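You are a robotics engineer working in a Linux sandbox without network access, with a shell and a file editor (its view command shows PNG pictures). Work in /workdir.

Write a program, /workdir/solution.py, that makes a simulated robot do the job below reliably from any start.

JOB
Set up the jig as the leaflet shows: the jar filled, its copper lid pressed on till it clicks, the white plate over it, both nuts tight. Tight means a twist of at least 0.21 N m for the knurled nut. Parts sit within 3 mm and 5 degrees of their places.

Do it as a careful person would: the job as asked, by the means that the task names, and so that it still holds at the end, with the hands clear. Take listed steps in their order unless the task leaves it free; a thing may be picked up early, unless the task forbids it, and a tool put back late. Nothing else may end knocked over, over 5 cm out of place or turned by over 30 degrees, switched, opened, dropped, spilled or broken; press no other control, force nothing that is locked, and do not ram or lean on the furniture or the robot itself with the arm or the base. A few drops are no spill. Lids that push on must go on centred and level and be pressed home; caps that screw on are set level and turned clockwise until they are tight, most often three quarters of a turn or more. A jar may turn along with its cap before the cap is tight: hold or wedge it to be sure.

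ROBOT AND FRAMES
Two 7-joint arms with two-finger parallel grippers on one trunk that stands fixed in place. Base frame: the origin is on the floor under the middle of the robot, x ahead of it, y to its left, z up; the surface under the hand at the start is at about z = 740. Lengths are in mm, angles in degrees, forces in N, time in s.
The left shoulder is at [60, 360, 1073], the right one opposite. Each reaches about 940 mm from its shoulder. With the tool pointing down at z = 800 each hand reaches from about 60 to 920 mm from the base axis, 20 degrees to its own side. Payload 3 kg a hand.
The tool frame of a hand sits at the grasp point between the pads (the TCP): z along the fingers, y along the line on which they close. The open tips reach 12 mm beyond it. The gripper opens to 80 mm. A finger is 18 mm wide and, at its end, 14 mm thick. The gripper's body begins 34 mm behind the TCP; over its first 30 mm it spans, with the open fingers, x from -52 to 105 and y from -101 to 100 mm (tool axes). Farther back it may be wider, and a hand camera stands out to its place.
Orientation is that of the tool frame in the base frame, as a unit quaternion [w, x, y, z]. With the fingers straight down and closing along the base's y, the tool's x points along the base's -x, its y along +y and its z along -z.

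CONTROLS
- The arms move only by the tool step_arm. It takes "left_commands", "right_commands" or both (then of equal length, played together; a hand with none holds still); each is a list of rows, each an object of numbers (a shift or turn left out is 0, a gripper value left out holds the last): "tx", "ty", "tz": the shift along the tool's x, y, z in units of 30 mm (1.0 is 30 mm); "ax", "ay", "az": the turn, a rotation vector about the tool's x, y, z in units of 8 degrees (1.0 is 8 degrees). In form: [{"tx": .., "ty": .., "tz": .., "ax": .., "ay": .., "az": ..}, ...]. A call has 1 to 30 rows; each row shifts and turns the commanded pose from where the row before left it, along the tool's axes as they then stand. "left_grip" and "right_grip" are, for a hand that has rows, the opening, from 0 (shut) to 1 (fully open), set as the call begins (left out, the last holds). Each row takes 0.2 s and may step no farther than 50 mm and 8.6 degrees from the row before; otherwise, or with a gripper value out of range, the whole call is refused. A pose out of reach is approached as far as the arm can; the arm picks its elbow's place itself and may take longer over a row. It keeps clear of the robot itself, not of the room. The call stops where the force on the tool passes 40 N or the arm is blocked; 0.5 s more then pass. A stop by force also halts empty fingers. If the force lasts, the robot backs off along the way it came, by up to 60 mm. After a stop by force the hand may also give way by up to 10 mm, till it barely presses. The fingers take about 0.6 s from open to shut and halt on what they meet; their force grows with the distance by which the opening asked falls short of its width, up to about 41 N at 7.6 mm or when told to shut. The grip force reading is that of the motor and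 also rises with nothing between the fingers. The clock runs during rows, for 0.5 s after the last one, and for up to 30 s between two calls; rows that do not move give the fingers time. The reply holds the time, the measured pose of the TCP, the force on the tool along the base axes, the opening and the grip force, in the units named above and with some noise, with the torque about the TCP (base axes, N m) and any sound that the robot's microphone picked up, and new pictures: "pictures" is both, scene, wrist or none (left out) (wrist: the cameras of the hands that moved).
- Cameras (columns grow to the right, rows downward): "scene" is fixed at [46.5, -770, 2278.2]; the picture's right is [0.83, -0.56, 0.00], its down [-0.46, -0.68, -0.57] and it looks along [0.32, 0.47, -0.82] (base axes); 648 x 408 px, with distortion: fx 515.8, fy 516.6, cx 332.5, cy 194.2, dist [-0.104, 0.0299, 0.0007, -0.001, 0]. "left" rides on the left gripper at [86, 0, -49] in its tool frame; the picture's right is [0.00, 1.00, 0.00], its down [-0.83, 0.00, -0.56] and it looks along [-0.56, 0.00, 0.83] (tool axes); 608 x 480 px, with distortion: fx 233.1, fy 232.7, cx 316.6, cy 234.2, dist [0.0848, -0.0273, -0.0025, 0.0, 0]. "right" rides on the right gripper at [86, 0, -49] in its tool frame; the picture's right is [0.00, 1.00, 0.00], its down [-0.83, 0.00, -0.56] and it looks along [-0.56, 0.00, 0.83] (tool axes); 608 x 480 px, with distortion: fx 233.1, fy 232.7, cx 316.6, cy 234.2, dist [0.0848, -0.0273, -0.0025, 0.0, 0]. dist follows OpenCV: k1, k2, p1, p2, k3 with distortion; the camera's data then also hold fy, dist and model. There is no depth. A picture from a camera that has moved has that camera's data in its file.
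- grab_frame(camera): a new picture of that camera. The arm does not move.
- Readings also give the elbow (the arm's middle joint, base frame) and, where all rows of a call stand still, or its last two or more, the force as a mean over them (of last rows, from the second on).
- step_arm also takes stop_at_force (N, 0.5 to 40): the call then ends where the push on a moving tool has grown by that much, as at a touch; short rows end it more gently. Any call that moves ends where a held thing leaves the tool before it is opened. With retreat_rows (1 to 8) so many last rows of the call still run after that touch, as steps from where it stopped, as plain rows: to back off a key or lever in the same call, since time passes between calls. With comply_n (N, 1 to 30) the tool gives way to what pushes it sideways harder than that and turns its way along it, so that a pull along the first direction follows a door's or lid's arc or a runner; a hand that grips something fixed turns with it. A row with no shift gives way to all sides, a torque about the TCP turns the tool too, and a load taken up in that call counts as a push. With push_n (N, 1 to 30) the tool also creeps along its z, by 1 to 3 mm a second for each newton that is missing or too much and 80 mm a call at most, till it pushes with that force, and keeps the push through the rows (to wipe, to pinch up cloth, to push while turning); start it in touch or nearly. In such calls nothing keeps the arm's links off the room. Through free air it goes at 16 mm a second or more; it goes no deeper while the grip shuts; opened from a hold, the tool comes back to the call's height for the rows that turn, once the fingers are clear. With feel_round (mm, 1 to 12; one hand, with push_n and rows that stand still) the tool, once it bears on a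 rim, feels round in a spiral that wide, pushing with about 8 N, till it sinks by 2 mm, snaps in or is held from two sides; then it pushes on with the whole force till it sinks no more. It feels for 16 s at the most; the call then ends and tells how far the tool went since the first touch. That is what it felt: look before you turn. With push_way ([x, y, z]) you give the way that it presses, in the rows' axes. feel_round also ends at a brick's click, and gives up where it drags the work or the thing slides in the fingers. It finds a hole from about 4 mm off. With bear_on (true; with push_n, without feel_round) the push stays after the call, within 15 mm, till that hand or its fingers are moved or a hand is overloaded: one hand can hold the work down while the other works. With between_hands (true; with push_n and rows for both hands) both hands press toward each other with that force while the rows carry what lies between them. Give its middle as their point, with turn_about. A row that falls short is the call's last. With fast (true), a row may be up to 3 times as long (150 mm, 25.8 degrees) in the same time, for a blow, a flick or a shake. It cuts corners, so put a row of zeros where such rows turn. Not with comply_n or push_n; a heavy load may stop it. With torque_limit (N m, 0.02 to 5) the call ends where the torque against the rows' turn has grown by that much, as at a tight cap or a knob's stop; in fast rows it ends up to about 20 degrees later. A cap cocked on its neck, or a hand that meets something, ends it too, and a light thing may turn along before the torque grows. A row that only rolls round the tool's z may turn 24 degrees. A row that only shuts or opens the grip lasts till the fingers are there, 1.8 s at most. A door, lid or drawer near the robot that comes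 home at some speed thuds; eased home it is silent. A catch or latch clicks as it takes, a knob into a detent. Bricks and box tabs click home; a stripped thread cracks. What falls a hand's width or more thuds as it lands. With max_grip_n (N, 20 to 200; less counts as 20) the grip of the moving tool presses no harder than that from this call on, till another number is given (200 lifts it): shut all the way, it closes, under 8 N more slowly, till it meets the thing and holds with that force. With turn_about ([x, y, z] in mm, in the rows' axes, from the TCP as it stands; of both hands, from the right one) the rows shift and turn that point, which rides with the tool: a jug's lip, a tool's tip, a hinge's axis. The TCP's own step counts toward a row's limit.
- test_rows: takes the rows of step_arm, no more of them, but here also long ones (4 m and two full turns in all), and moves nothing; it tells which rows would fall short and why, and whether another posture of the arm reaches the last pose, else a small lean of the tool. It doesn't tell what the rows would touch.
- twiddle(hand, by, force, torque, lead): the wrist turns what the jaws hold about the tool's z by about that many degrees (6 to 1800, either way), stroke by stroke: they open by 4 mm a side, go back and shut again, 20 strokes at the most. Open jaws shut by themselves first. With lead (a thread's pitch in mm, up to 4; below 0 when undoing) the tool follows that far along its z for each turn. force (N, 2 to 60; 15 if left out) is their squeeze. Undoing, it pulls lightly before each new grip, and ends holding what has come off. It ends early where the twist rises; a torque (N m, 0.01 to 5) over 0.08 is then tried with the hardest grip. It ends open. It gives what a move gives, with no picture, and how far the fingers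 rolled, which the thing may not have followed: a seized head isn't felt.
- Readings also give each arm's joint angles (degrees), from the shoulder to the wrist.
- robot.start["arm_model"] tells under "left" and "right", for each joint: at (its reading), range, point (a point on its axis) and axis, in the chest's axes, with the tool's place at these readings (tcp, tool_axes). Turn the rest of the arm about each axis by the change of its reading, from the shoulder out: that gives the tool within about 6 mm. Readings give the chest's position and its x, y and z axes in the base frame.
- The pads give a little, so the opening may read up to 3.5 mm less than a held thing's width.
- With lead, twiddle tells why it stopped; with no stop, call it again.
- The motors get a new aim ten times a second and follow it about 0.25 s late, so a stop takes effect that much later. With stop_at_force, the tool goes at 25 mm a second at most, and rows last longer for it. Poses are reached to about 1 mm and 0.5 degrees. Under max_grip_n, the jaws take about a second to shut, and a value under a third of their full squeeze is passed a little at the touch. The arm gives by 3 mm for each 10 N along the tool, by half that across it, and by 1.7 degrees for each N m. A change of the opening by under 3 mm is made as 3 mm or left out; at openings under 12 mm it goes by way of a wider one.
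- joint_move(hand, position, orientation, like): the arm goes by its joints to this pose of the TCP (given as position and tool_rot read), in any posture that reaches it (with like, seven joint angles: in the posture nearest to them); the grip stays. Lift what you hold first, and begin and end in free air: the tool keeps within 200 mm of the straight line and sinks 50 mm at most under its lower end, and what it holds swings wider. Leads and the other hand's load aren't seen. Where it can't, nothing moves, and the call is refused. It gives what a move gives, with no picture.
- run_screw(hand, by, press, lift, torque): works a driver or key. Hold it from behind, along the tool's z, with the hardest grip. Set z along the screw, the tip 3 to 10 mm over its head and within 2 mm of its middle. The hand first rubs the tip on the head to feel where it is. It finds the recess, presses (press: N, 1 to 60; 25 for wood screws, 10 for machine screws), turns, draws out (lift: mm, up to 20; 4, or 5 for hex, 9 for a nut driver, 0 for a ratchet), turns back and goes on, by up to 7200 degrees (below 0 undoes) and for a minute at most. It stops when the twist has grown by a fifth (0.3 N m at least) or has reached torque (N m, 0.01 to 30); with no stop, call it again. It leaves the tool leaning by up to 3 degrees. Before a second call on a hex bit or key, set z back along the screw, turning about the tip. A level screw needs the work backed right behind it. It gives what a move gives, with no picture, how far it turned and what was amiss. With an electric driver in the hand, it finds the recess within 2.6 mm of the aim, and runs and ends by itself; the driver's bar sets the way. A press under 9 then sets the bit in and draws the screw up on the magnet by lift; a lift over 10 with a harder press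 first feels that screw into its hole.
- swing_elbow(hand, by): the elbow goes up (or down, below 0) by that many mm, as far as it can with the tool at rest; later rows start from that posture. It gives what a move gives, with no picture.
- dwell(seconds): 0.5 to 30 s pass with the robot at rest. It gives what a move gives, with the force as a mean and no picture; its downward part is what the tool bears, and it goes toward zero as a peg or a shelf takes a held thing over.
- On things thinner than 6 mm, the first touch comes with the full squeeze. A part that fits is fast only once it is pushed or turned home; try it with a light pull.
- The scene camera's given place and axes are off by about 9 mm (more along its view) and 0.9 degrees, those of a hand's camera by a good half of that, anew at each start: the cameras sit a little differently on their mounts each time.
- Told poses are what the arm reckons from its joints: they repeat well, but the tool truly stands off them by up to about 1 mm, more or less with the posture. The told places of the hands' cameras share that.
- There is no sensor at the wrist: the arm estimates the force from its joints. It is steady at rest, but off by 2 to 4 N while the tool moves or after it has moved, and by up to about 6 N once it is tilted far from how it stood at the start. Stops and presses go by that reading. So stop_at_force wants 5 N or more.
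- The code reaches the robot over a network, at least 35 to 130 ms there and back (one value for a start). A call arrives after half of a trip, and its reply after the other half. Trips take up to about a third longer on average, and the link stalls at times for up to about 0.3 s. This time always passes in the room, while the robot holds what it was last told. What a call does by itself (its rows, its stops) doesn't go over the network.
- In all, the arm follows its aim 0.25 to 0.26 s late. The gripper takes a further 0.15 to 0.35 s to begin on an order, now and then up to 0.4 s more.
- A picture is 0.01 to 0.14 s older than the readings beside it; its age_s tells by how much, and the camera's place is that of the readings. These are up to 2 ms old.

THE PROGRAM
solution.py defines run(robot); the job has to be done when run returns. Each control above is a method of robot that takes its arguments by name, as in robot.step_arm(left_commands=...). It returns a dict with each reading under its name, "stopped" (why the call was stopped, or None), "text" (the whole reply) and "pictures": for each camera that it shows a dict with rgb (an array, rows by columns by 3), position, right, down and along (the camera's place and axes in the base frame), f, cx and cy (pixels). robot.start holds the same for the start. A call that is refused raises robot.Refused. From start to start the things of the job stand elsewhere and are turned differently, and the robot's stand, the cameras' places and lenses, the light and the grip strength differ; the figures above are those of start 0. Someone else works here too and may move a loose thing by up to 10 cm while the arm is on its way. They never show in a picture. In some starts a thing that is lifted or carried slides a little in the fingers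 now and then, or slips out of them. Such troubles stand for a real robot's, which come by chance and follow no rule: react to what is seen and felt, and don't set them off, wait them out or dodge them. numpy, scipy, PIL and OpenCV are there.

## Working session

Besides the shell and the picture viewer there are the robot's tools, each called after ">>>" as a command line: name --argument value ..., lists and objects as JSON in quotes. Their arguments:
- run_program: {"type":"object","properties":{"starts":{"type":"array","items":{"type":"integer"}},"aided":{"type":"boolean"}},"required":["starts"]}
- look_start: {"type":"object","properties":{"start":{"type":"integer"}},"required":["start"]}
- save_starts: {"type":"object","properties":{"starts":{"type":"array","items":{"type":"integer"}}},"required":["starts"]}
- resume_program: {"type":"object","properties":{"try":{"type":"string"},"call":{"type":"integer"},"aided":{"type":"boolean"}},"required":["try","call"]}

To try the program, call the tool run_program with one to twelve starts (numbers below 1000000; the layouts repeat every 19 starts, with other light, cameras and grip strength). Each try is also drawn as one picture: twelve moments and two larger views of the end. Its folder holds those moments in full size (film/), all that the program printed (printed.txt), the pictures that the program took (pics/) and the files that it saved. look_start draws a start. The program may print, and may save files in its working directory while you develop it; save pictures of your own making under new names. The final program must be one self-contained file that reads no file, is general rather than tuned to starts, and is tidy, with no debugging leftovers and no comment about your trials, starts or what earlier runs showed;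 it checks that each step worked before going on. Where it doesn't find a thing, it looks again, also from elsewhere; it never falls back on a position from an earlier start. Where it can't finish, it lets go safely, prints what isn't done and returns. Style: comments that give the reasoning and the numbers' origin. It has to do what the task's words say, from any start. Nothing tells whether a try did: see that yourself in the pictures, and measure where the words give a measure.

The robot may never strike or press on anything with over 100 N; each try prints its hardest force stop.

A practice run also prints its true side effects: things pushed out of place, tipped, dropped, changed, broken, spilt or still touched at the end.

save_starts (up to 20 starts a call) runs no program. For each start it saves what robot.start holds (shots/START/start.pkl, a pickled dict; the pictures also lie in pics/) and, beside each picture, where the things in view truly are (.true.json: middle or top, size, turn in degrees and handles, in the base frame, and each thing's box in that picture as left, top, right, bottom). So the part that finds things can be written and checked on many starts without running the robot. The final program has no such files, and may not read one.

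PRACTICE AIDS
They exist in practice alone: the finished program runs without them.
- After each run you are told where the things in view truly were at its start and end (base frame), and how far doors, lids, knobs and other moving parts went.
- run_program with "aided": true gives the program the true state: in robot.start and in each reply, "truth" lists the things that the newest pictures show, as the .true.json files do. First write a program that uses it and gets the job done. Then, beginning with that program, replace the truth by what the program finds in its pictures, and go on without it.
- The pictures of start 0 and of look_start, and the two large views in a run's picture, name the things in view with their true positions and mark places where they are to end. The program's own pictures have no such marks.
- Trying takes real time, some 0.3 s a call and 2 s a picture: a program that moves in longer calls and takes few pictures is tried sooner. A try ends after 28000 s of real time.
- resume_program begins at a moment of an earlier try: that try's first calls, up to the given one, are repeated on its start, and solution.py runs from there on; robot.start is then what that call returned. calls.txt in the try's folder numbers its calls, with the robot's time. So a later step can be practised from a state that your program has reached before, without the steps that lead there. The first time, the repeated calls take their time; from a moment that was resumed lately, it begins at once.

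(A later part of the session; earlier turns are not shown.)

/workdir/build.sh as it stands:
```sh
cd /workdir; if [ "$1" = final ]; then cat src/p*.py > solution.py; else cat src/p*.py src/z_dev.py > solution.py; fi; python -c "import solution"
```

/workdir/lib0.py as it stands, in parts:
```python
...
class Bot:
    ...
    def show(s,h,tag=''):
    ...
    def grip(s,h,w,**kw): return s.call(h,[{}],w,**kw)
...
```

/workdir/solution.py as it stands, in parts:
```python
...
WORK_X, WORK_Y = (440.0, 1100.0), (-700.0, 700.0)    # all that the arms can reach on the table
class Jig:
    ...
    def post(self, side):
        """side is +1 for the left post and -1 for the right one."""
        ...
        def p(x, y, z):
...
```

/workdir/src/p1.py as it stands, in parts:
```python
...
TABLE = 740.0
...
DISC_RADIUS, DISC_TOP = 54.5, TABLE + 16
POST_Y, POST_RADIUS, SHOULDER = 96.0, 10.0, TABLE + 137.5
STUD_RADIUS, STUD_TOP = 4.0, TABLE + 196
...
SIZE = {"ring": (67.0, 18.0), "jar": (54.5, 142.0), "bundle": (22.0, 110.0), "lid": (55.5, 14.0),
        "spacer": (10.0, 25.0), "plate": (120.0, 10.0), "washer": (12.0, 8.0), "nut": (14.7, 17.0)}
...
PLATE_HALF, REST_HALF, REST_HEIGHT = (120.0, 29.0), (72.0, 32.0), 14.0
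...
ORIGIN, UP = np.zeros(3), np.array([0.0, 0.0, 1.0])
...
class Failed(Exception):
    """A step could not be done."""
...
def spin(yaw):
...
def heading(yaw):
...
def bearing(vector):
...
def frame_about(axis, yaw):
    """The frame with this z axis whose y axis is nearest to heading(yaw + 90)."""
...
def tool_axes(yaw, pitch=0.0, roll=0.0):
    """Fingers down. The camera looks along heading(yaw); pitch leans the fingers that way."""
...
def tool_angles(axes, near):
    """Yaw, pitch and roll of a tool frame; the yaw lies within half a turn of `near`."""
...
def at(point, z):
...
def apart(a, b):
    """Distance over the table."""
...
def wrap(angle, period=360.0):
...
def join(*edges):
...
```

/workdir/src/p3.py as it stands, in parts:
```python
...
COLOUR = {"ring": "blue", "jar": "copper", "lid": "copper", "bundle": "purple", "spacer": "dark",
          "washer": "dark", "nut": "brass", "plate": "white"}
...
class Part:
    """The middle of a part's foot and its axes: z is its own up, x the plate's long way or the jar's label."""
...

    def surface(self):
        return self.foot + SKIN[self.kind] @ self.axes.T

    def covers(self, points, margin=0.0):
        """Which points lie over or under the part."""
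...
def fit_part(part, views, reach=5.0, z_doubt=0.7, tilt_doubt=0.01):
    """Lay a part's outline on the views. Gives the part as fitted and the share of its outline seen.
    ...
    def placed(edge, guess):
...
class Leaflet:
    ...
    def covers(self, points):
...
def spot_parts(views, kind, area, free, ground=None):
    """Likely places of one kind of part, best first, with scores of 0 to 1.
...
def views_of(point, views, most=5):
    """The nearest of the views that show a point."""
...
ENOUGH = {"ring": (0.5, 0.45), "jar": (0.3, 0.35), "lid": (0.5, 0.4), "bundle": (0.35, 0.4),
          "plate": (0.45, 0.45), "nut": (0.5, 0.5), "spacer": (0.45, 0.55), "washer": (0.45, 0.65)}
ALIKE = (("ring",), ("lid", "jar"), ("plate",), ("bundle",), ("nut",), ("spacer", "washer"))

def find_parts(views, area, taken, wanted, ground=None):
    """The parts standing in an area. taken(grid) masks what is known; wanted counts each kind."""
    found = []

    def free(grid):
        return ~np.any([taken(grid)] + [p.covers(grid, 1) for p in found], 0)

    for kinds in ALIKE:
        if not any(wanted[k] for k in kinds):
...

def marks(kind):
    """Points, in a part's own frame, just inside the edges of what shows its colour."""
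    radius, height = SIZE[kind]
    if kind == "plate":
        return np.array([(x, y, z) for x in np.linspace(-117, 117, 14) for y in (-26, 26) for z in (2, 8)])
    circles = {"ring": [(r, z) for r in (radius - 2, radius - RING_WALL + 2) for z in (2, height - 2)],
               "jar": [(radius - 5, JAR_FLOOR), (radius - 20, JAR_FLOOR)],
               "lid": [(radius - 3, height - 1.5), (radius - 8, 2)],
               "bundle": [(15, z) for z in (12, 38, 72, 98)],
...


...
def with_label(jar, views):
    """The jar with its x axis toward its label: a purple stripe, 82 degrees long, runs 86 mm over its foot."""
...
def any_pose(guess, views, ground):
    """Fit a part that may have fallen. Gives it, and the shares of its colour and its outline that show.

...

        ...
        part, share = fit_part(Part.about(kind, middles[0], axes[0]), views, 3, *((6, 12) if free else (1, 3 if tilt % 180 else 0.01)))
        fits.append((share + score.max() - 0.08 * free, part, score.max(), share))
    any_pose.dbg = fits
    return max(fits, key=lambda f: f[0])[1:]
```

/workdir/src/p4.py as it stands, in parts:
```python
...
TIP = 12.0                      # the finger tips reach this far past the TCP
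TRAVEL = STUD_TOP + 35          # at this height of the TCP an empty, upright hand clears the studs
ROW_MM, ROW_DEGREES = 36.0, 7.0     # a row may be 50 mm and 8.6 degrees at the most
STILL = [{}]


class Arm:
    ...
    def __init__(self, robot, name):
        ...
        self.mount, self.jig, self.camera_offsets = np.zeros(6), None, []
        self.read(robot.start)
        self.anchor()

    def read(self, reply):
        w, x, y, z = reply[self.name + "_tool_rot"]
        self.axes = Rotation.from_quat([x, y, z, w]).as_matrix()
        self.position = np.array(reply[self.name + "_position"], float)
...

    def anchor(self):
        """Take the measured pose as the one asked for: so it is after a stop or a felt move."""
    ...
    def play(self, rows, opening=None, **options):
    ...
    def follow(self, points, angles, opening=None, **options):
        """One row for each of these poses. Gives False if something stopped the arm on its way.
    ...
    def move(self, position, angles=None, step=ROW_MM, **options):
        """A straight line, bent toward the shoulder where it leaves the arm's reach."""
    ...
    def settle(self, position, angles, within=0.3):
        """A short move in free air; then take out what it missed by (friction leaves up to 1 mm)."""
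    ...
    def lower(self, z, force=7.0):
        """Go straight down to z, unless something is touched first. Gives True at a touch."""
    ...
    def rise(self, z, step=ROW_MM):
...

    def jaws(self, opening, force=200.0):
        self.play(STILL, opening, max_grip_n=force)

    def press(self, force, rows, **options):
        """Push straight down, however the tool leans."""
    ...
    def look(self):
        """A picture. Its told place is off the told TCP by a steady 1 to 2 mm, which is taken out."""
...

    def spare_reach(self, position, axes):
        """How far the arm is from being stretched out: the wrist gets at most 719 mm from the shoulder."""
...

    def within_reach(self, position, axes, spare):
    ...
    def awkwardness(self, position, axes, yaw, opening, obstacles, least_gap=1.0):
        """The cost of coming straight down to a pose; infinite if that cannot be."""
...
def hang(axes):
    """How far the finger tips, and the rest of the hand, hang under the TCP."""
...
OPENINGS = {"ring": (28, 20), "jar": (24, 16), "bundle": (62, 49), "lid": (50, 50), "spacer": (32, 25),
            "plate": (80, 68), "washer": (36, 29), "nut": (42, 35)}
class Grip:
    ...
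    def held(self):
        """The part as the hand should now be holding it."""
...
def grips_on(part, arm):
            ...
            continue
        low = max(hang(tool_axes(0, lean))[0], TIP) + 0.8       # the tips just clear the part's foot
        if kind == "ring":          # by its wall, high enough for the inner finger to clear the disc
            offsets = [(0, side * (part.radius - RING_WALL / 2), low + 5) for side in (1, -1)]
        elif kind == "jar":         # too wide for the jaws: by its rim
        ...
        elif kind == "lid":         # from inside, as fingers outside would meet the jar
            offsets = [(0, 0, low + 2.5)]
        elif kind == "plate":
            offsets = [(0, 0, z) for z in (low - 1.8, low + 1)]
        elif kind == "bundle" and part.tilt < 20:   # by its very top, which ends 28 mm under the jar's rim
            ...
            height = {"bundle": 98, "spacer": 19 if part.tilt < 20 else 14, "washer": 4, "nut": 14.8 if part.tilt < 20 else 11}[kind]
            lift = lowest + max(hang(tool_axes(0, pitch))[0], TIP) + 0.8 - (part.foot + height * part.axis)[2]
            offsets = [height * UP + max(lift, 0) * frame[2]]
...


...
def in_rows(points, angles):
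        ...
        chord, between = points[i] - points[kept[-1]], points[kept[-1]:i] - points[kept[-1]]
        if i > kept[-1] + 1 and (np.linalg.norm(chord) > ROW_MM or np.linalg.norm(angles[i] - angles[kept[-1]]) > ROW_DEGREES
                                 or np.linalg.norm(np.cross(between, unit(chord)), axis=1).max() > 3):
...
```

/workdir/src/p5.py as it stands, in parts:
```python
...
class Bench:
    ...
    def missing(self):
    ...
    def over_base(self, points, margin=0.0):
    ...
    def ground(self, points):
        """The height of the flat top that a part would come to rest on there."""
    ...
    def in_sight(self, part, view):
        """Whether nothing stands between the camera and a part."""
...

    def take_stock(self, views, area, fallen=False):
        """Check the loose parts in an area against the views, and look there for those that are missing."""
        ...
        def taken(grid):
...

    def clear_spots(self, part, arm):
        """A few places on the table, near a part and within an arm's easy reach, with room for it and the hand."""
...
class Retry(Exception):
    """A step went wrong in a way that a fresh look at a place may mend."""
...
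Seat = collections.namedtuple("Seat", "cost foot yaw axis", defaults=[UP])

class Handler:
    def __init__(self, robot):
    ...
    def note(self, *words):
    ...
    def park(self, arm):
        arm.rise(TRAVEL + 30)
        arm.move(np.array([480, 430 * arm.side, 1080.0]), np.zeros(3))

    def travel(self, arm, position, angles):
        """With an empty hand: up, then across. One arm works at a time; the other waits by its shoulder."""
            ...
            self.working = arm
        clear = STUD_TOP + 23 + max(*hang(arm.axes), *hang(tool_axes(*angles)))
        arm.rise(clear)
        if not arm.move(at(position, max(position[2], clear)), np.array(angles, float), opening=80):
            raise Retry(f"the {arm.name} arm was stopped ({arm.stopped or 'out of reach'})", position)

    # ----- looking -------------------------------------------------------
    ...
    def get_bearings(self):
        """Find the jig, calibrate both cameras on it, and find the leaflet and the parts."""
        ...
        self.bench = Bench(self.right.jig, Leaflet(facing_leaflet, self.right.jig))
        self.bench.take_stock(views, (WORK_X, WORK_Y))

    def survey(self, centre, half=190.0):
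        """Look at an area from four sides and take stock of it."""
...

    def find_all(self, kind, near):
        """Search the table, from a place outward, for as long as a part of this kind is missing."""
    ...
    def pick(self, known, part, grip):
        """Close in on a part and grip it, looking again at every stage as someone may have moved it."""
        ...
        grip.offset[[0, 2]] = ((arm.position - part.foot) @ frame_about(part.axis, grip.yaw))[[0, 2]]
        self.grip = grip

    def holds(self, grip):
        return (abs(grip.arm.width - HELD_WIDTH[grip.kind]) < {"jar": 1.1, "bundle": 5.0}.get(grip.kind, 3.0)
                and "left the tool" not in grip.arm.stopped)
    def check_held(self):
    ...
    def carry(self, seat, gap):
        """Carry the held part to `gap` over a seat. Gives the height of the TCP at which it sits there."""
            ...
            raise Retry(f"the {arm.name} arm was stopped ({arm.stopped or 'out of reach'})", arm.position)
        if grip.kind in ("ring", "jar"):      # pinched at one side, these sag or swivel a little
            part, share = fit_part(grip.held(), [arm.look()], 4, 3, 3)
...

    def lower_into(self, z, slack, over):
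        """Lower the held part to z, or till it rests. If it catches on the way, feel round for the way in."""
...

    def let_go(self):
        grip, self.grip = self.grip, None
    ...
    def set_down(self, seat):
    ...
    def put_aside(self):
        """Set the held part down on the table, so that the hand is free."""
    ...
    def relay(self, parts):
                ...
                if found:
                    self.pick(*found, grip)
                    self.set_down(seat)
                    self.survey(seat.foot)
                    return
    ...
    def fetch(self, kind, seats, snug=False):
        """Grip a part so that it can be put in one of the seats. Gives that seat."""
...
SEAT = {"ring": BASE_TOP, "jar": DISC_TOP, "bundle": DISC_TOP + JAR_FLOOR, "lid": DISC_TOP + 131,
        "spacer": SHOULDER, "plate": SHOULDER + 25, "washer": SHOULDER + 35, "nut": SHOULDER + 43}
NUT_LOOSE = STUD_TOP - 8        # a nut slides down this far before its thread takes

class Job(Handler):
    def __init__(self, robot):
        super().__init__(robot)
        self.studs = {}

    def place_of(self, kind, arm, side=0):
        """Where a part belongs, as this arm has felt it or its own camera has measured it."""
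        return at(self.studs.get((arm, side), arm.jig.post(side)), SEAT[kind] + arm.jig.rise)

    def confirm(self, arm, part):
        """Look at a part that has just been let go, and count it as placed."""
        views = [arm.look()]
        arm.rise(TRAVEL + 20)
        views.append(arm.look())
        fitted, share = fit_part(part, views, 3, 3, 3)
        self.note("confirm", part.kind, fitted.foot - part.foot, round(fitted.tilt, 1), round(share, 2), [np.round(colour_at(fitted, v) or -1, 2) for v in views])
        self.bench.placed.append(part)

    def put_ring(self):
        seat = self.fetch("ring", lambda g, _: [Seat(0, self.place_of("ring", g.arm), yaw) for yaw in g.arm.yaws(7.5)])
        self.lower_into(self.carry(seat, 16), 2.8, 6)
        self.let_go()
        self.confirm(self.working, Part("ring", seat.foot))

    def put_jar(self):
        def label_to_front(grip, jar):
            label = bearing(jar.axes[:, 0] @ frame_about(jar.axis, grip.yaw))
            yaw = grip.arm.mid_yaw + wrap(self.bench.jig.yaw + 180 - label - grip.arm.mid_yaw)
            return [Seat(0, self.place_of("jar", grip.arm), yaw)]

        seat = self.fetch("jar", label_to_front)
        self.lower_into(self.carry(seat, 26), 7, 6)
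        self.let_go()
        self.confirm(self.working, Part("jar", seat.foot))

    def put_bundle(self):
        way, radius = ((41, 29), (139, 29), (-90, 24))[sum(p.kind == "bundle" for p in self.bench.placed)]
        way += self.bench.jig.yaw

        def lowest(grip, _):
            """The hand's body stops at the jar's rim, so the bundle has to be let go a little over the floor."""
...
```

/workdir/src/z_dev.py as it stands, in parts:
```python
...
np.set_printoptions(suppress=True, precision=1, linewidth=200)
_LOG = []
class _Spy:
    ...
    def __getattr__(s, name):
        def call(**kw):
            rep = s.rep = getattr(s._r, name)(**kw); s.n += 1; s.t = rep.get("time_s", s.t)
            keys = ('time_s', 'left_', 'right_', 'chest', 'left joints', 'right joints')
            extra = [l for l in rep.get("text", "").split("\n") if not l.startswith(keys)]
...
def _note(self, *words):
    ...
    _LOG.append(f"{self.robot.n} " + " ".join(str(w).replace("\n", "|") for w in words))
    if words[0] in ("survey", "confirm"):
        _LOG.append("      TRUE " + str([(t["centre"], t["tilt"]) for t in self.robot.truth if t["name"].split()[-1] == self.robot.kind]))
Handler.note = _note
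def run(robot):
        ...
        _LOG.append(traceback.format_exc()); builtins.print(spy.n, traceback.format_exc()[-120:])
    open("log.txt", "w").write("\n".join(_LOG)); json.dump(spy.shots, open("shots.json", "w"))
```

```bash
cd /workdir; cp -r src src_v3; python - <<'E'
import re
def sub(f,a,b,n=1):
    s=open(f).read(); assert s.count(a)>=1,(f,a); open(f,'w').write(s.replace(a,b) if n==0 else s.replace(a,b,n))
sub('src/p1.py','POST_Y, POST_RADIUS, SHOULDER = 96.0','POST_Y, POST_RADIUS, SHOULDER = 95.0')
# ---- p4
sub('src/p4.py','''ROW_MM, ROW_DEGREES = 36.0, 7.0     # a row may be 50 mm and 8.6 degrees at the most
''','''ROW_MM, ROW_DEGREES = 36.0, 7.0     # a row may be 50 mm and 8.6 degrees at the most
CARRY_MM = 26.0                 # with a load, 130 mm a second: what is lost at speed skids or topples
''')
sub('src/p4.py','''        self.read(robot.start)
        self.anchor()
''','''        self.read(robot.start)
        self.anchor()
        self.plain_joints = self.joints
''')
sub('src/p4.py','''        w, x, y, z = reply[self.name + "_tool_rot"]
''','''        w, x, y, z = self.quaternion = list(reply[self.name + "_tool_rot"])
        self.joints = list(reply[self.name + "_joint angles"])
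''')
sub('src/p4.py','''    def jaws(self, opening''','''    def wound_up(self):
        """Where the upper arm stands upright, joints 1 and 3 can drift against each other to their stops at 164."""
        return max(abs(self.joints[0]), abs(self.joints[2])) > 90

    def unwind(self):
        self.read(self.robot.joint_move(hand=self.name, position=list(map(float, self.position)),
                                        orientation=self.quaternion, like=self.plain_joints))
        self.anchor()

    def jaws(self, opening''')
sub('src/p4.py','''        low = max(hang(tool_axes(0, lean))[0], TIP) + 0.8       # the tips just clear the part's foot''','''        low = max(hang(tool_axes(0, lean))[0], TIP) + TIP_GAP''')
sub('src/p4.py','''TIP) + 0.8 - (part.foot''','''TIP) + TIP_GAP - (part.foot''')
sub('src/p4.py','''TRAVEL = STUD_TOP + 35 ''','''TIP_GAP = 1.5                   # and stay this far over what a part lies on, as heights are known to 1 mm
TRAVEL = STUD_TOP + 35 ''')
sub('src/p4.py','np.linalg.norm(chord) > ROW_MM','np.linalg.norm(chord) > CARRY_MM')
sub('src/p4.py','''offsets = [(0, 0, low + 2.5)]''','''offsets = [(0, 0, low + 1.8)]''')
sub('src/p4.py','''low + 5) for side''','''low + 4.3) for side''')
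sub('src/p4.py','''for z in (low - 1.8, low + 1)]''','''for z in (low - 2.5, low)]''')
sub('src/p4.py','''    def spare_reach(self''','''    def spare_reach(self''')
# ---- p3
s=open('src/p3.py').read()
a=s.index('def find_parts('); b=s.index('def marks(')
s=s[:a]+'''def find_parts(views, taken, wanted):
    """The parts that stand on the table. taken(grid) masks what is known; wanted counts each kind."""
    found = []

    def free(grid):
        return ~np.any([taken(grid)] + [p.covers(grid, 1) for p in found], 0)

    for kinds in ALIKE:
        fits = []
        for kind in kinds:      # kinds of one colour compete for a place by their outlines
            for score, guess in spot_parts(views, kind, (WORK_X, WORK_Y), free):
                near = views_of(guess.foot, views)
                if score > ENOUGH[kind][0] and len(near) >= 2:
                    part, share = fit_part(guess, near, 7)
                    if share > ENOUGH[kind][1] and free(part.middle[None])[0]:
                        fits.append((share + score / 4, part))
        claimed = []
        for _, part in sorted(fits, key=lambda f: -f[0]):
            if not any(p.covers(part.middle, 5) for p in claimed):
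                claimed.append(part)
                if sum(p.kind == part.kind for p in found) < wanted[part.kind]:
                    found.append(part)
    return found


'''+s[b:]
s=s.replace('''        fits.append((share + score.max() - 0.08 * free, part, score.max(), share))
''','''        # A wrong way of resting can match the outline too, but only by floating or sinking.
        afloat = 2 if free else max(abs(part.middle[2] - middles[0, 2]) - 1, 0)
        fits.append((share + score.max() - 0.06 * afloat, part, score.max(), share))
''').replace("return max(fits, key=lambda f: f[0])[1:]","return max(fits, key=lambda f: f[0])")
s=s.replace('''Gives it, and the shares of its colour and its outline that show.''','''Gives a score, the part, and the shares of its colour and outline that show.''')
s=s.replace('''    def surface(self):''','''    def raised(self, z):
        """The part moved up, if need be, so that none of it is under this height."""
        return Part(self.kind, self.foot + max(z - self.surface()[:, 2].min(), 0) * UP, self.axes)

    def surface(self):''')
open('src/p3.py','w').write(s)

# ---- p5
s=open('src/p5.py').read()
a=s.index('    def take_stock('); b=s.index('    def clear_spots(')
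s=s[:a]+'''    def add(self, part, views):
        part = part.raised(TABLE)
        if part.kind == "jar":
            part = with_label(part, views_of(part.middle, views, 8))
        if part.kind == "plate" and abs(part.foot[2] - TABLE - REST_HEIGHT) < 3 and not self.rest:
            self.rest = part
        self.loose.append(part)

    def recheck(self, views, centre, radius):
        """Forget the loose parts near a place that the views no longer show where they were."""
        for part in list(self.loose):
            near = [v for v in views_of(part.middle, views) if self.in_sight(part, v)]
            if len(near) >= 2 and apart(part.middle, centre) < radius:
                fitted, share = fit_part(part, near, 3)
                if share < 0.85 * ENOUGH[part.kind][1] or apart(fitted.middle, part.middle) > 3:
                    self.loose.remove(part)

    def strays(self, views, centre, radius, kind):
        """Patches of a kind's colour near a place that nothing known explains, the likeliest first."""
        alike = {"purple": ("bundle", "jar")}.get(COLOUR[kind], [k for k in SIZE if COLOUR[k] == COLOUR[kind]])

        def free(grid):
            return ~np.any([self.leaflet.covers(grid), self.over_base(grid, 1) & (COLOUR[kind] == "dark") & (self.ground(grid) < 800)]
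                           + [p.covers(grid, 1) for p in self.loose + self.placed if p.kind in alike], 0)

        spots = spot_parts(views, kind, [(c - radius, c + radius) for c in centre[:2]], free, self.ground)
        return [(score, guess) for score, guess in spots if score > 0.6 * ENOUGH[kind][0]]

'''+s[b:]
s=s.replace('''        self.bench.take_stock(views, (WORK_X, WORK_Y))
''','''        for part in find_parts(views, lambda g: self.bench.over_base(g, 1) | self.bench.leaflet.covers(g), self.bench.needed):
            self.bench.add(part, views)
''')
a=s.index('    def survey('); b=s.index('    def find_all(')
s=s[:a]+'''    def nearer(self, place):
        return self.left if place[1] > self.bench.jig.centre[1] else self.right

    def look_round(self, arm, place, height):
        """Pictures from four sides, with the TCP at a height over a place or as near as it can get."""
        views, obstacles = [], self.bench.obstacles(place)
        for yaw in sorted(arm.mid_yaw + np.array([-120, -40, 40, 120]), key=lambda y: abs(y - arm.angles[0]) * -0 + y * np.sign(arm.mid_yaw - arm.angles[0] + 0.1)):
            axes = tool_axes(yaw)
            above = arm.within_reach(at(place, max(height, TRAVEL + 20)), axes, 12)
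            self.travel(arm, above, (yaw, 0, 0))
            for z in np.arange(height, TRAVEL, 20):
                if arm.awkwardness(at(above, z), axes, yaw, 80, obstacles, 15) < 3:
                    arm.move(at(above, z))
                    break
            views.append(arm.look())
        return views

    def survey(self, centre, radius=200.0):
        """Look at an area from four sides, then closely at whatever might be a missing part."""
        bench = self.bench
        views = self.look_round(self.nearer(centre), centre, 1000)
        bench.recheck(views, centre, radius)
        for kind in SIZE:
            for score, guess in bench.strays(views, centre, radius, kind)[:3] if bench.missing()[kind] > 0 else ():
                if bench.missing()[kind] < 1 or any(p.covers(guess.middle) for p in bench.loose if p.kind == kind):
                    continue
                # From this height the part fills about a fifth of the picture, and the tips clear it however it lies.
                close = self.look_round(self.nearer(guess.foot), guess.foot, guess.foot[2] + 45 + 1.6 * np.hypot(guess.radius, guess.height / 2))
                rivals = [k for group in ALIKE if kind in group for k in group if bench.missing()[k] > 0]
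                _, part, colour, share = max((any_pose(Part(k, guess.foot, guess.axes), close, bench.ground) for k in rivals), key=lambda f: f[0])
                self.note("stray", part, f"z{part.middle[2]:.1f} t{part.tilt:.0f} spot {score:.2f} colour {colour:.2f} share {share:.2f} |",
                          *(f"{f[1].tilt:.0f}:{f[0]:.2f}" for f in any_pose.dbg))
                if share > 0.85 * ENOUGH[part.kind][1] and colour > ENOUGH[part.kind][0]:
                    bench.add(part, close)
        self.note("survey", centre, [f"{p} z{p.middle[2]:.0f} t{p.tilt:.0f}" for p in bench.loose if apart(p.foot, centre) < 270], {k: n for k, n in bench.missing().items() if n})

'''+s[b:]
s=s.replace("key=lambda y: abs(y - arm.angles[0]) * -0 + y * np.sign(arm.mid_yaw - arm.angles[0] + 0.1))","reverse=bool(arm.angles[0] > arm.mid_yaw))")
s=s.replace('''        clear = STUD_TOP + 23 + max(*hang(arm.axes), *hang(tool_axes(*angles)))
        arm.rise(clear)
        if not arm.move(at(position, max(position[2], clear)), np.array(angles, float), opening=80):
            raise Retry(f"the {arm.name} arm was stopped ({arm.stopped or 'out of reach'})", position)
''','''        for _ in range(2):
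            if arm.wound_up():
                self.note("UNWIND", arm.joints)
                self.park(arm)
                arm.unwind()
                self.note("UNWOUND", arm.joints)
            clear = STUD_TOP + 23 + max(*hang(arm.axes), *hang(tool_axes(*angles)))
            arm.rise(clear)
            arrived = arm.move(at(position, max(position[2], clear)), np.array(angles, float), opening=80)
            if not arm.wound_up():
                break
        if not arrived:
            raise Retry(f"the {arm.name} arm was stopped ({arm.stopped or 'out of reach'})", position)
''')
s=s.replace('''        arm.rise(TRAVEL + 30)
        arm.move(np.array([480, 430 * arm.side, 1080.0]), np.zeros(3))''','''        arm.rise(STUD_TOP + 50 + max(hang(arm.axes)))
        arm.move(np.array([640, 520 * arm.side, 1080.0]), np.zeros(3))''')
a=s.index('    def lower_into('); b=s.index('    def let_go(')
s=s[:a]+'''    def lower_into(self, z, slack, over, play):
        """Lower the held part to z, or till it rests. If it catches on the way, dab round for the way in.

        Rubbing it round would twist it in the fingers. play is how far (mm) it may be off and still go in.
        """
        arm = self.grip.arm
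        middle, angles, dabs = arm.aim.copy(), arm.angles.copy(), enumerate(DABS)
        while arm.lower(z - over) and arm.position[2] > z + slack:
            self.check_held()
            caught = arm.position[2]
            self.note("caught", arm.position, round(caught - z, 1))
            for n, dab in dabs:
                spot = middle + play * spin(angles[0]) @ dab
                # 4 mm past the touch is a push of about 6 N. The plate may also be out of line by half a degree.
                way = [at(arm.aim, caught + 3)] * 2 + [at(spot, caught + h) for h in (3, 3, 0, -4)]
                arm.follow(way, [angles + (0.5 * ((n + 1) % 3 - 1), 0, 0)] * 6)
                self.check_held()
                if arm.position[2] < caught - 2.6:
                    self.note("dabbed", n, dab, arm.position)
                    break
            else:
                raise Retry(f"the {self.grip.kind} did not go in", arm.position)
        self.check_held()
        self.note("touch", arm.position, round(arm.position[2] - z, 1), arm.force)

'''+s[b:]
s=s.replace('''class Handler:''','''# A honeycomb of places to try, nearest first. The jaws centre a part between them, so it reaches farther along them.
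DABS = sorted((np.array([1.5 * (i + j % 2 / 2), 1.3 * j, 0]) for i in range(-6, 7) for j in range(-3, 4)),
              key=lambda d: np.hypot(d[0] / 1.6, d[1]))[:40]


class Handler:''')
s=s.replace('''        if grip.kind in ("ring", "jar"):      # pinched''','''        self.note("INHAND", grip.kind, grip.held().middle, round(grip.held().tilt), arm.look() and "")
        if grip.kind in ("ring", "jar"):      # pinched''')
s=s.replace('''        self.grip = grip

    def holds''','''        self.grip = grip
        self.note("GRIPPED", kind, grip.held().middle, round(grip.held().tilt), arm.look() and "")

    def holds''')
s=s.replace('''                self.pick(*found, grip)
                    self.set_down(seat)
                    self.survey(seat.foot)''','''                self.pick(*found, grip)
                    self.set_down(seat)
                    self.survey(seat.foot)''')
a=s.index('class Job(Handler):')
s=s[:a]+'''class Job(Handler):
    def __init__(self, robot):
        super().__init__(robot)
        self.offsets = {}       # how far the ring and the jar stand off the jig's middle

    def place_of(self, kind, arm, side=0):
        """Where a part belongs, as this arm's own camera has measured the jig."""
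        return at(arm.jig.post(side), SEAT[kind] + arm.jig.rise)

    def measure(self, kind, arm, side=0, views=None):
        """Fit a part in its place. Gives it and the views, or None if it is not there."""
        foot = self.place_of(kind, arm, side)
        if kind == "nut" and side not in self.tight:
            foot[2] += NUT_LOOSE - SEAT["nut"]
        views = views or self.look_round(arm, foot, TRAVEL + 10)
        part, share = fit_part(Part(kind, foot, spin(arm.jig.yaw + 90)), views, 4, 0.3, 1)
        self.note("confirm", kind, part.foot - foot, round(part.tilt, 1), round(share, 2), len(views))
        if share > 0.8 * ENOUGH[kind][1] and np.linalg.norm(part.foot - foot) < 4.5 and part.tilt < 4:
            self.offsets[kind] = at(part.foot - foot, 0)
            return with_label(part, views) if kind == "jar" else part
        return None

    def confirm(self, kind, side=0):
        """Look at a part that has just been let go: on the hand's way up and, in doubt, from all round."""
        arm = self.working
        views = [arm.look()]
        arm.rise(TRAVEL + 20)
        part = self.measure(kind, arm, side, views + [arm.look()]) or self.measure(kind, arm, side)
        if not part:
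            raise Retry(f"the {kind} is not in its place", self.place_of(kind, arm, side))
        self.bench.placed.append(part)

    def put_ring(self, _):
        seat = self.fetch("ring", lambda g, _: [Seat(0, self.place_of("ring", g.arm), yaw) for yaw in g.arm.yaws(7.5)])
        self.lower_into(self.carry(seat, 16), 2.8, 6, 1.2)
        self.let_go()
        self.confirm("ring")

    def put_jar(self, _):
        def label_to_front(grip, jar):
            label = bearing(jar.axes[:, 0] @ frame_about(jar.axis, grip.yaw))
            yaw = grip.arm.mid_yaw + wrap(self.bench.jig.yaw + 180 - label - grip.arm.mid_yaw)
            return [Seat(0, self.place_of("jar", grip.arm) + self.offsets["ring"], yaw)]

        seat = self.fetch("jar", label_to_front)
        self.lower_into(self.carry(seat, 26), 7, 6, 1.2)
        self.let_go()
        self.confirm("jar")

    def put_bundle(self, _):
        way, radius = ((41, 29), (139, 29), (-90, 24))[sum(p.kind == "bundle" for p in self.bench.placed)]
        way += self.bench.jig.yaw

        def lowest(grip, _):
            """The hand's body stops at the jar's rim, so the bundle has to be let go a little over the floor."""
            foot = self.place_of("bundle", grip.arm) + self.offsets["jar"] + radius * heading(way)
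            yaws = np.concatenate([grip.arm.yaws(180, way + d) for d in (0, 6, -6, 12, -12)])
            return [Seat(fall, foot + fall * UP, yaw) for yaw in yaws for fall in range(0, 31, 2)] * bool(abs(grip.lean) < 33)

        seat = self.fetch("bundle", lowest, snug=True)
        arm = self.working
        gap = SEAT["jar"] + SIZE["jar"][1] + 8 - seat.foot[2]
        z = self.carry(seat, gap)
        # Slowly past the rim, and again for the last of the way.
        if not arm.lower(z + gap - 16) and arm.move(at(arm.aim, z + 12), step=18):
            arm.lower(z - 3)
        self.check_held()
        self.note("touch", round(arm.position[2] - z, 1))
        if arm.position[2] > z + 15:
            raise Retry("the bundle did not go in", arm.position)
        self.let_go()
        arm.rise(TRAVEL + 20)
        self.note("confirm", "bundle", arm.look() and "")
        self.bench.placed.append(Part("bundle", at(seat.foot, SEAT["bundle"])))

    def put_lid(self, _):
        self.measure("jar", self.left)
        seat = self.fetch("lid", lambda g, _: [Seat(0, self.place_of("lid", g.arm) + self.offsets["jar"], yaw)
                                               for yaw in g.arm.yaws(7.5)] * bool(abs(g.lean) < 1))
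        arm = self.working
        z = self.carry(seat, 22)
        self.lower_into(z, 5, 6, 1.0)
        for push in (22, 30):
            arm.press(push, 8)
            self.note("push", arm.position, round(arm.position[2] - z, 1), arm.force)
            if "snap" in arm.text:
                break
        # The push bends the arm and drags the jar aside: ease off before letting go.
        arm.press(3, 10)
        self.note("ease", arm.position, arm.force)
        self.let_go()
        self.confirm("lid")

    def true_up_jar(self, _):
        """The jar has 2.6 mm of play and may have turned a little: set it right by its lid."""
        arm = self.left
        for _ in range(4):
            views = self.look_round(arm, arm.jig.centre, TRAVEL + 10)
            lid = self.measure("lid", arm, views=views)
            if not lid:
                raise Failed("the lid does not sit on the jar")
            shift = -self.offsets["lid"]
            twist = wrap(arm.jig.yaw + 180 - with_label(Part("jar", self.place_of("jar", arm) - shift), views).yaw)
            self.note("true up", shift, round(twist, 1))
            if np.linalg.norm(shift) < 1.3 and abs(twist) < 2:
                return
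            tcp, angles = at(lid.foot, SEAT["lid"] + arm.jig.rise + TIP + 4), np.array([arm.mid_yaw + 60, 0, 0])
            self.travel(arm, at(tcp, TRAVEL), angles)
            arm.move(tcp + 30 * UP, opening=OPENINGS["lid"][0])
            arm.lower(tcp[2])
            arm.settle(tcp, angles)
            arm.jaws(80)
            arm.anchor()
            arm.settle(arm.position + shift, arm.angles + (twist, 0, 0))
            arm.jaws(OPENINGS["lid"][1])
            arm.rise(arm.aim[2] + 25, step=13)

    def put_plate(self, _):
        seat = self.fetch("plate", lambda g, _: [Seat(0, self.place_of("plate", g.arm), yaw) for yaw in g.arm.yaws(180, g.arm.jig.yaw + 90)])
        self.lower_into(self.carry(seat, STUD_TOP + 10 - seat.foot[2]), 15, 6, 0.6)
        self.let_go()
        self.confirm("plate")

    def put_on_stud(self, kind, side):
        rest = NUT_LOOSE if kind == "nut" else SEAT[kind]

        def lowest(grip, _):
            """As low on the stud as the hand gets, and at least 10 mm down it."""
            foot = self.place_of(kind, grip.arm, side) + (rest - SEAT[kind]) * UP
            return [Seat(0.1 * fall, foot + fall * UP, yaw) for yaw in grip.arm.yaws(15)
                    for fall in {"spacer": (12, 24, 36, 48), "washer": (0, 6, 13), "nut": (0,)}[kind]] * bool(abs(grip.lean) < 53)

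        seat = self.fetch(kind, lowest)
        z = self.carry(seat, STUD_TOP + 12 - seat.foot[2])
        self.lower_into(z, STUD_TOP - 4 - seat.foot[2], 4 if seat.foot[2] < rest + 3 else 0, 0.6)
        self.let_go()
        self.confirm(kind, side)

    def over_nut(self, arm, side, foot):
        """Bring the open jaws round the head of the nut whose foot is at this height."""
        nut, angles = at(arm.jig.post(side), foot + arm.jig.rise), np.array([arm.mid_yaw, 0, 0])
        self.travel(arm, at(nut, TRAVEL), angles)
        arm.move(nut + 40 * UP, opening=42)
        arm.settle(nut + 40 * UP, angles)
        arm.lower(nut[2] + 16)

    def run_down(self, side):
        arm = self.left if side > 0 else self.right
        self.over_nut(arm, side, NUT_LOOSE)
        for _ in range(7):      # it takes 6.4 turns of the M8 thread; a call makes about two and a half
            arm.read(self.robot.twiddle(hand=arm.name, by=1800, force=20, torque=0.35, lead=1.25))
            arm.anchor()
            self.note("twiddle", arm.position, arm.angles, arm.width, arm.stopped, [l for l in arm.text.split("\\n") if "roll" in l])
            if arm.stopped:
                break
        arm.rise(arm.aim[2] + 25, step=13)
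        self.tight.add(side)
        self.confirm("nut", side)
        self.bench.placed.pop()

    def tighten(self, side):
        """Turn the nut on with the hardest grip till the twist has grown by 0.4 N m: the reading ripples by 0.12."""
        arm = self.left if side > 0 else self.right
        self.over_nut(arm, side, SEAT["nut"])
        start = arm.angles.copy()
        for _ in range(4):
            arm.jaws(0)
            before = arm.torque[2]
            arm.play([{"az": 0.4}] * 20, torque_limit=0.4)
            self.note("twist", arm.width, round(arm.torque[2] - before, 2), arm.stopped[:90], round(start[0] - tool_angles(arm.axes, start[0])[0]))
            stopped = arm.stopped
            arm.jaws(42)
            arm.anchor()
            if stopped:
                break
            arm.move(arm.aim, start)
        arm.rise(arm.aim[2] + 25, step=13)

    def steps(self):
        sides = ((-1, "right"), (1, "left"))
        steps = [("the ring", "ring", self.put_ring, 0), ("the jar", "jar", self.put_jar, 0)]
        steps += [(f"bundle {n}", "bundle", self.put_bundle, 0) for n in (1, 2, 3)]
        steps += [("the lid", "lid", self.put_lid, 0), ("truing up the jar", None, self.true_up_jar, 0)]
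        for kind in ("spacer", "washer", "nut"):
            steps += [(f"the {name} {kind}", kind, lambda s, k=kind: self.put_on_stud(k, s), side) for side, name in sides]
            if kind == "spacer":
                steps.append(("the plate", "plate", self.put_plate, 0))
        steps += [(f"running down the {name} nut", None, self.run_down, side) for side, name in sides]
        return steps + [(f"tightening the {name} nut", None, self.tighten, side) for side, name in sides]

    def attempt(self, name, kind, step, side):
        place = None
        for _ in range(10):
            try:
                if self.grip:
                    place = self.put_aside()
                if kind and place is not None:
                    if kind != "bundle" and apart(place, self.bench.jig.post(side)) < 50:
                        part = self.measure(kind, self.working, side)      # it may have dropped into its place
                        if part:
                            return self.bench.placed.append(part)
                    self.survey(place)
                if kind:
                    self.find_all(kind, self.bench.jig.centre if place is None else place)
                return step(side)
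            except Retry as trouble:
                print(f"{name}: {trouble}; looking again")
                place = trouble.place
        raise Failed("it went wrong again and again")

    def run(self):
        self.tight = set()
        self.get_bearings()
        for name, kind, step, side in self.steps():
            self.note("==", name)
            self.attempt(name, kind, step, side)
        self.park(self.working)


def run(robot):
    Job(robot).run()
'''
open('src/p5.py','w').write(s)

s=open('src/z_dev.py').read()
s=s.replace('''            keys = (''','''            if "left_joint angles" in rep: _J.append(f"{s.n} {name} " + " | ".join(" ".join(f"{a:.0f}" for a in list(rep[h + "_joint angles"]) + list(rep[h + "_position"])) for h in ("left", "right")))
            keys = (''').replace("_LOG = []","_LOG = []; _J = []")
s=s.replace('''    if words[0] in ("survey", "confirm"):
        _LOG.append("      TRUE " + str([(t["centre"], t["tilt"]) for t in self.robot.truth if t["name"].split()[-1] == self.robot.kind]))''','''    if words[0] in ("survey", "confirm", "stray", "true up"):
        _LOG.append("      TRUE " + str([(*map(int, t["centre"]), t["tilt"]) + (t["yaw"],) * (self.robot.kind == "jar") for t in self.robot.truth if t["name"].split()[-1] == self.robot.kind]))
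    if words[0] in ("INHAND", "GRIPPED"):
        T = [t for t in self.robot.truth if t["name"].split()[-1] == words[1]]
        if T:
            t = min(T, key=lambda t: np.linalg.norm(t["centre"] - words[2])); _LOG[-1] += f" true off {(t['centre'] - words[2]) @ spin(self.working.angles[0])} tilt {t['tilt']}"''')
s=s.replace('''    open("log.txt", "w")''','''    open("joints.txt", "w").write("\\n".join(_J)); open("log.txt", "w")''')
open('src/z_dev.py','w').write(s)
E
sh build.sh; python -m pyflakes solution.py 2>/dev/null | head
```

```text
(no output)
```

>>> run_program --starts '[0,2,4,11]' --aided true

```text
start 0: the program ran to its end; ended at 1214 s after 500 calls; force stops 0; side effects: none; picture: runs/023_start0/film.png
truly, at the start (base frame, mm): nest ring middle [847.0, -197.0, 749.0], turned -87.0 degrees; sample jar middle [804.0, 288.0, 811.0], turned -93.0 degrees; white hold-down plate middle [623.0, -185.0, 759.0], turned -87.0 degrees; sample bundle middle [593.0, 373.0, 795.0], turned -76.0 degrees; sample bundle middle [672.0, 378.0, 795.0], turned -93.0 degrees; sample bundle middle [798.0, 405.0, 795.0], turned -75.0 degrees; black spacer middle [795.0, -95.0, 752.0], turned -103.0 degrees; thick washer middle [739.0, -190.0, 744.0], turned -121.0 degrees; black spacer middle [755.0, -94.0, 752.0], turned -112.0 degrees; thick washer middle [719.0, -311.0, 744.0], turned -70.0 degrees; copper sample lid middle [598.0, 219.0, 747.0], turned -93.0 degrees; knurled nut middle [771.0, -340.0, 748.0], turned -84.0 degrees; knurled nut middle [823.0, -324.0, 748.0], turned -81.0 degrees; plate rest middle [623.0, -185.0, 747.0], turned -87.0 degrees
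truly, at the end (base frame, mm): nest ring middle [740.0, 49.0, 761.0], turned -88.0 degrees; sample jar middle [740.0, 48.0, 827.0], turned -93.0 degrees; white hold-down plate middle [740.0, 51.0, 907.0], turned -90.0 degrees; sample bundle middle [719.0, 65.0, 815.0], turned -86.0 degrees; sample bundle middle [763.0, 63.0, 815.0], turned -120.0 degrees; sample bundle middle [741.0, 25.0, 815.0], turned 69.0 degrees; thick washer middle [740.0, -46.0, 916.0], turned -121.0 degrees; thick washer middle [740.0, 145.0, 916.0], turned -71.0 degrees; copper sample lid middle [740.0, 48.0, 894.0], turned -97.0 degrees; knurled nut middle [740.0, 145.0, 929.0], turned -111.0 degrees; knurled nut middle [740.0, -45.0, 929.0], turned -104.0 degrees

start 2: the program ran to its end; ended at 357 s after 251 calls; force stops 0; side effects: none; picture: runs/023_start2/film.png
truly, at the start (base frame, mm): nest ring middle [828.0, -162.0, 749.0], turned -99.0 degrees; sample jar middle [797.0, 249.0, 811.0], turned -75.0 degrees; white hold-down plate middle [577.0, -127.0, 759.0], turned -87.0 degrees; sample bundle middle [621.0, 377.0, 795.0], turned -92.0 degrees; sample bundle middle [641.0, 447.0, 795.0], turned -86.0 degrees; sample bundle middle [718.0, 457.0, 795.0], turned -27.0 degrees; black spacer middle [650.0, -78.0, 752.0], turned -102.0 degrees; thick washer middle [655.0, -257.0, 744.0], turned -108.0 degrees; black spacer middle [712.0, -127.0, 752.0], turned -58.0 degrees; thick washer middle [811.0, -306.0, 744.0], turned -86.0 degrees; copper sample lid middle [606.0, 211.0, 747.0], turned -94.0 degrees; knurled nut middle [735.0, -326.0, 748.0], turned -84.0 degrees; knurled nut middle [857.0, -311.0, 748.0], turned -80.0 degrees; plate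 rest middle [577.0, -127.0, 747.0], turned -87.0 degrees
truly, at the end (base frame, mm): nest ring middle [740.0, 49.0, 761.0], turned -101.0 degrees; sample jar middle [739.0, 49.0, 827.0], turned -91.0 degrees; white hold-down plate middle [577.0, -127.0, 759.0], turned -87.0 degrees; sample bundle middle [708.0, 414.0, 795.0], turned 165.0 degrees; sample bundle middle [762.0, 66.0, 815.0], turned -47.0 degrees; black spacer middle [650.0, -78.0, 752.0], turned -102.0 degrees; thick washer middle [655.0, -257.0, 744.0], turned -108.0 degrees; black spacer middle [712.0, -127.0, 752.0], turned -58.0 degrees; thick washer middle [811.0, -306.0, 744.0], turned -86.0 degrees; copper sample lid middle [606.0, 211.0, 747.0], turned -94.0 degrees; knurled nut middle [735.0, -326.0, 748.0], turned -84.0 degrees; knurled nut middle [857.0, -311.0, 748.0], turned -80.0 degrees
105 bundle 1: the bundle slipped from the fingers; looking again
251 File "solution.py", line 1548, in fetch
    raise Failed(f"no {kind} was found")
<run_path>.Failed: no bundle was found

start 4: the program ran to its end; ended at 1456 s after 997 calls; force stops 4, the hardest at 56 N; side effects: jig bundle is still touched; picture: runs/023_start4/film.png
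truly, at the start (base frame, mm): nest ring middle [829.0, -141.0, 749.0], turned -109.0 degrees; sample jar middle [814.0, 287.0, 811.0], turned -78.0 degrees; white hold-down plate middle [603.0, -188.0, 759.0], turned -87.0 degrees; sample bundle middle [631.0, 460.0, 795.0], turned -101.0 degrees; sample bundle middle [708.0, 466.0, 795.0], turned -87.0 degrees; sample bundle middle [817.0, 430.0, 795.0], turned -25.0 degrees; black spacer middle [651.0, -25.0, 752.0], turned -70.0 degrees; thick washer middle [736.0, -267.0, 744.0], turned -80.0 degrees; black spacer middle [669.0, -159.0, 752.0], turned -89.0 degrees; thick washer middle [687.0, -259.0, 744.0], turned -93.0 degrees; copper sample lid middle [647.0, 327.0, 747.0], turned -61.0 degrees; knurled nut middle [881.0, -288.0, 748.0], turned -99.0 degrees; knurled nut middle [804.0, -273.0, 748.0], turned -59.0 degrees; plate rest middle [603.0, -188.0, 747.0], turned -87.0 degrees
truly, at the end (base frame, mm): nest ring middle [740.0, 50.0, 761.0], turned -109.0 degrees; sample jar middle [703.0, 43.0, 841.0], turned -110.0 degrees; white hold-down plate middle [603.0, -188.0, 759.0], turned -87.0 degrees; sample bundle middle [712.0, 558.0, 795.0], turned -162.0 degrees; sample bundle middle [653.0, 554.0, 795.0], turned -103.0 degrees; sample bundle middle [719.0, 68.0, 829.0], turned -77.0 degrees; black spacer middle [651.0, -25.0, 752.0], turned -70.0 degrees; thick washer middle [736.0, -267.0, 744.0], turned -80.0 degrees; black spacer middle [669.0, -159.0, 752.0], turned -89.0 degrees; thick washer middle [687.0, -259.0, 744.0], turned -93.0 degrees; copper sample lid middle [647.0, 327.0, 747.0], turned -61.0 degrees; knurled nut middle [881.0, -288.0, 748.0], turned -99.0 degrees; knurled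 nut middle [804.0, -273.0, 748.0], turned -59.0 degrees
139 bundle 2: the bundle did not go in; looking again
186 bundle 2: the bundle slipped from the fingers; looking again
299 bundle 2: the bundle at (700, 474) is not where it was; looking again
344 bundle 2: the bundle did not go in; looking again
380 bundle 2: the bundle at (859, 340) is not where it was; looking again
457 bundle 2: the bundle did not go in; looking again
505 bundle 2: the bundle slipped from the fingers; looking again
600 bundle 3: the hand met something over the bundle at (653, 554); looking again
648 bundle 3: the hand met something over the bundle at (653, 554); looking again
696 bundle 3: the hand met something over the bundle at (653, 554); looking again
744 bundle 3: the hand met something over the bundle at (653, 554); looking again
792 bundle 3: the hand met something over the bundle at (653, 554); looking again
840 bundle 3: the hand met something over the bundle at (653, 554); looking again
888 bundle 3: the hand met something over the bundle at (653, 554); looking again
936 bundle 3: the hand met something over the bundle at (653, 554); looking again
966 bundle 3: the hand met something over the bundle at (653, 554); looking again
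997 bundle 3: the hand met something over the bundle at (653, 554); looking again
997 ine 1774, in attempt
    raise Failed("it went wrong again and again")
<run_path>.Failed: it went wrong again and again

start 11: the program ran to its end; ended at 1124 s after 530 calls; force stops 0; side effects: none; picture: runs/023_start11/film.png
truly, at the start (base frame, mm): nest ring middle [800.0, -180.0, 749.0], turned -76.0 degrees; sample jar middle [818.0, 253.0, 811.0], turned -47.0 degrees; white hold-down plate middle [585.0, -198.0, 759.0], turned -94.0 degrees; sample bundle middle [606.0, 381.0, 795.0], turned -88.0 degrees; sample bundle middle [698.0, 425.0, 795.0], turned -100.0 degrees; sample bundle middle [790.0, 437.0, 795.0], turned -34.0 degrees; black spacer middle [557.0, -39.0, 752.0], turned -86.0 degrees; thick washer middle [668.0, -263.0, 744.0], turned -121.0 degrees; black spacer middle [686.0, -163.0, 752.0], turned -59.0 degrees; thick washer middle [658.0, -314.0, 744.0], turned -119.0 degrees; copper sample lid middle [652.0, 250.0, 747.0], turned -82.0 degrees; knurled nut middle [770.0, -298.0, 748.0], turned -96.0 degrees; knurled nut middle [779.0, -362.0, 748.0], turned -112.0 degrees; plate rest middle [585.0, -198.0, 747.0], turned -94.0 degrees
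truly, at the end (base frame, mm): nest ring middle [740.0, 49.0, 761.0], turned -79.0 degrees; sample jar middle [740.0, 49.0, 827.0], turned -92.0 degrees; white hold-down plate middle [740.0, 50.0, 907.0], turned -90.0 degrees; sample bundle middle [764.0, 65.0, 815.0], turned -107.0 degrees; sample bundle middle [718.0, 65.0, 815.0], turned -105.0 degrees; sample bundle middle [743.0, 28.0, 815.0], turned 103.0 degrees; thick washer middle [740.0, -45.0, 916.0], turned -121.0 degrees; thick washer middle [740.0, 145.0, 916.0], turned -102.0 degrees; copper sample lid middle [740.0, 49.0, 894.0], turned -81.0 degrees; knurled nut middle [740.0, -45.0, 929.0], turned -119.0 degrees; knurled nut middle [740.0, 145.0, 929.0], turned -137.0 degrees
```

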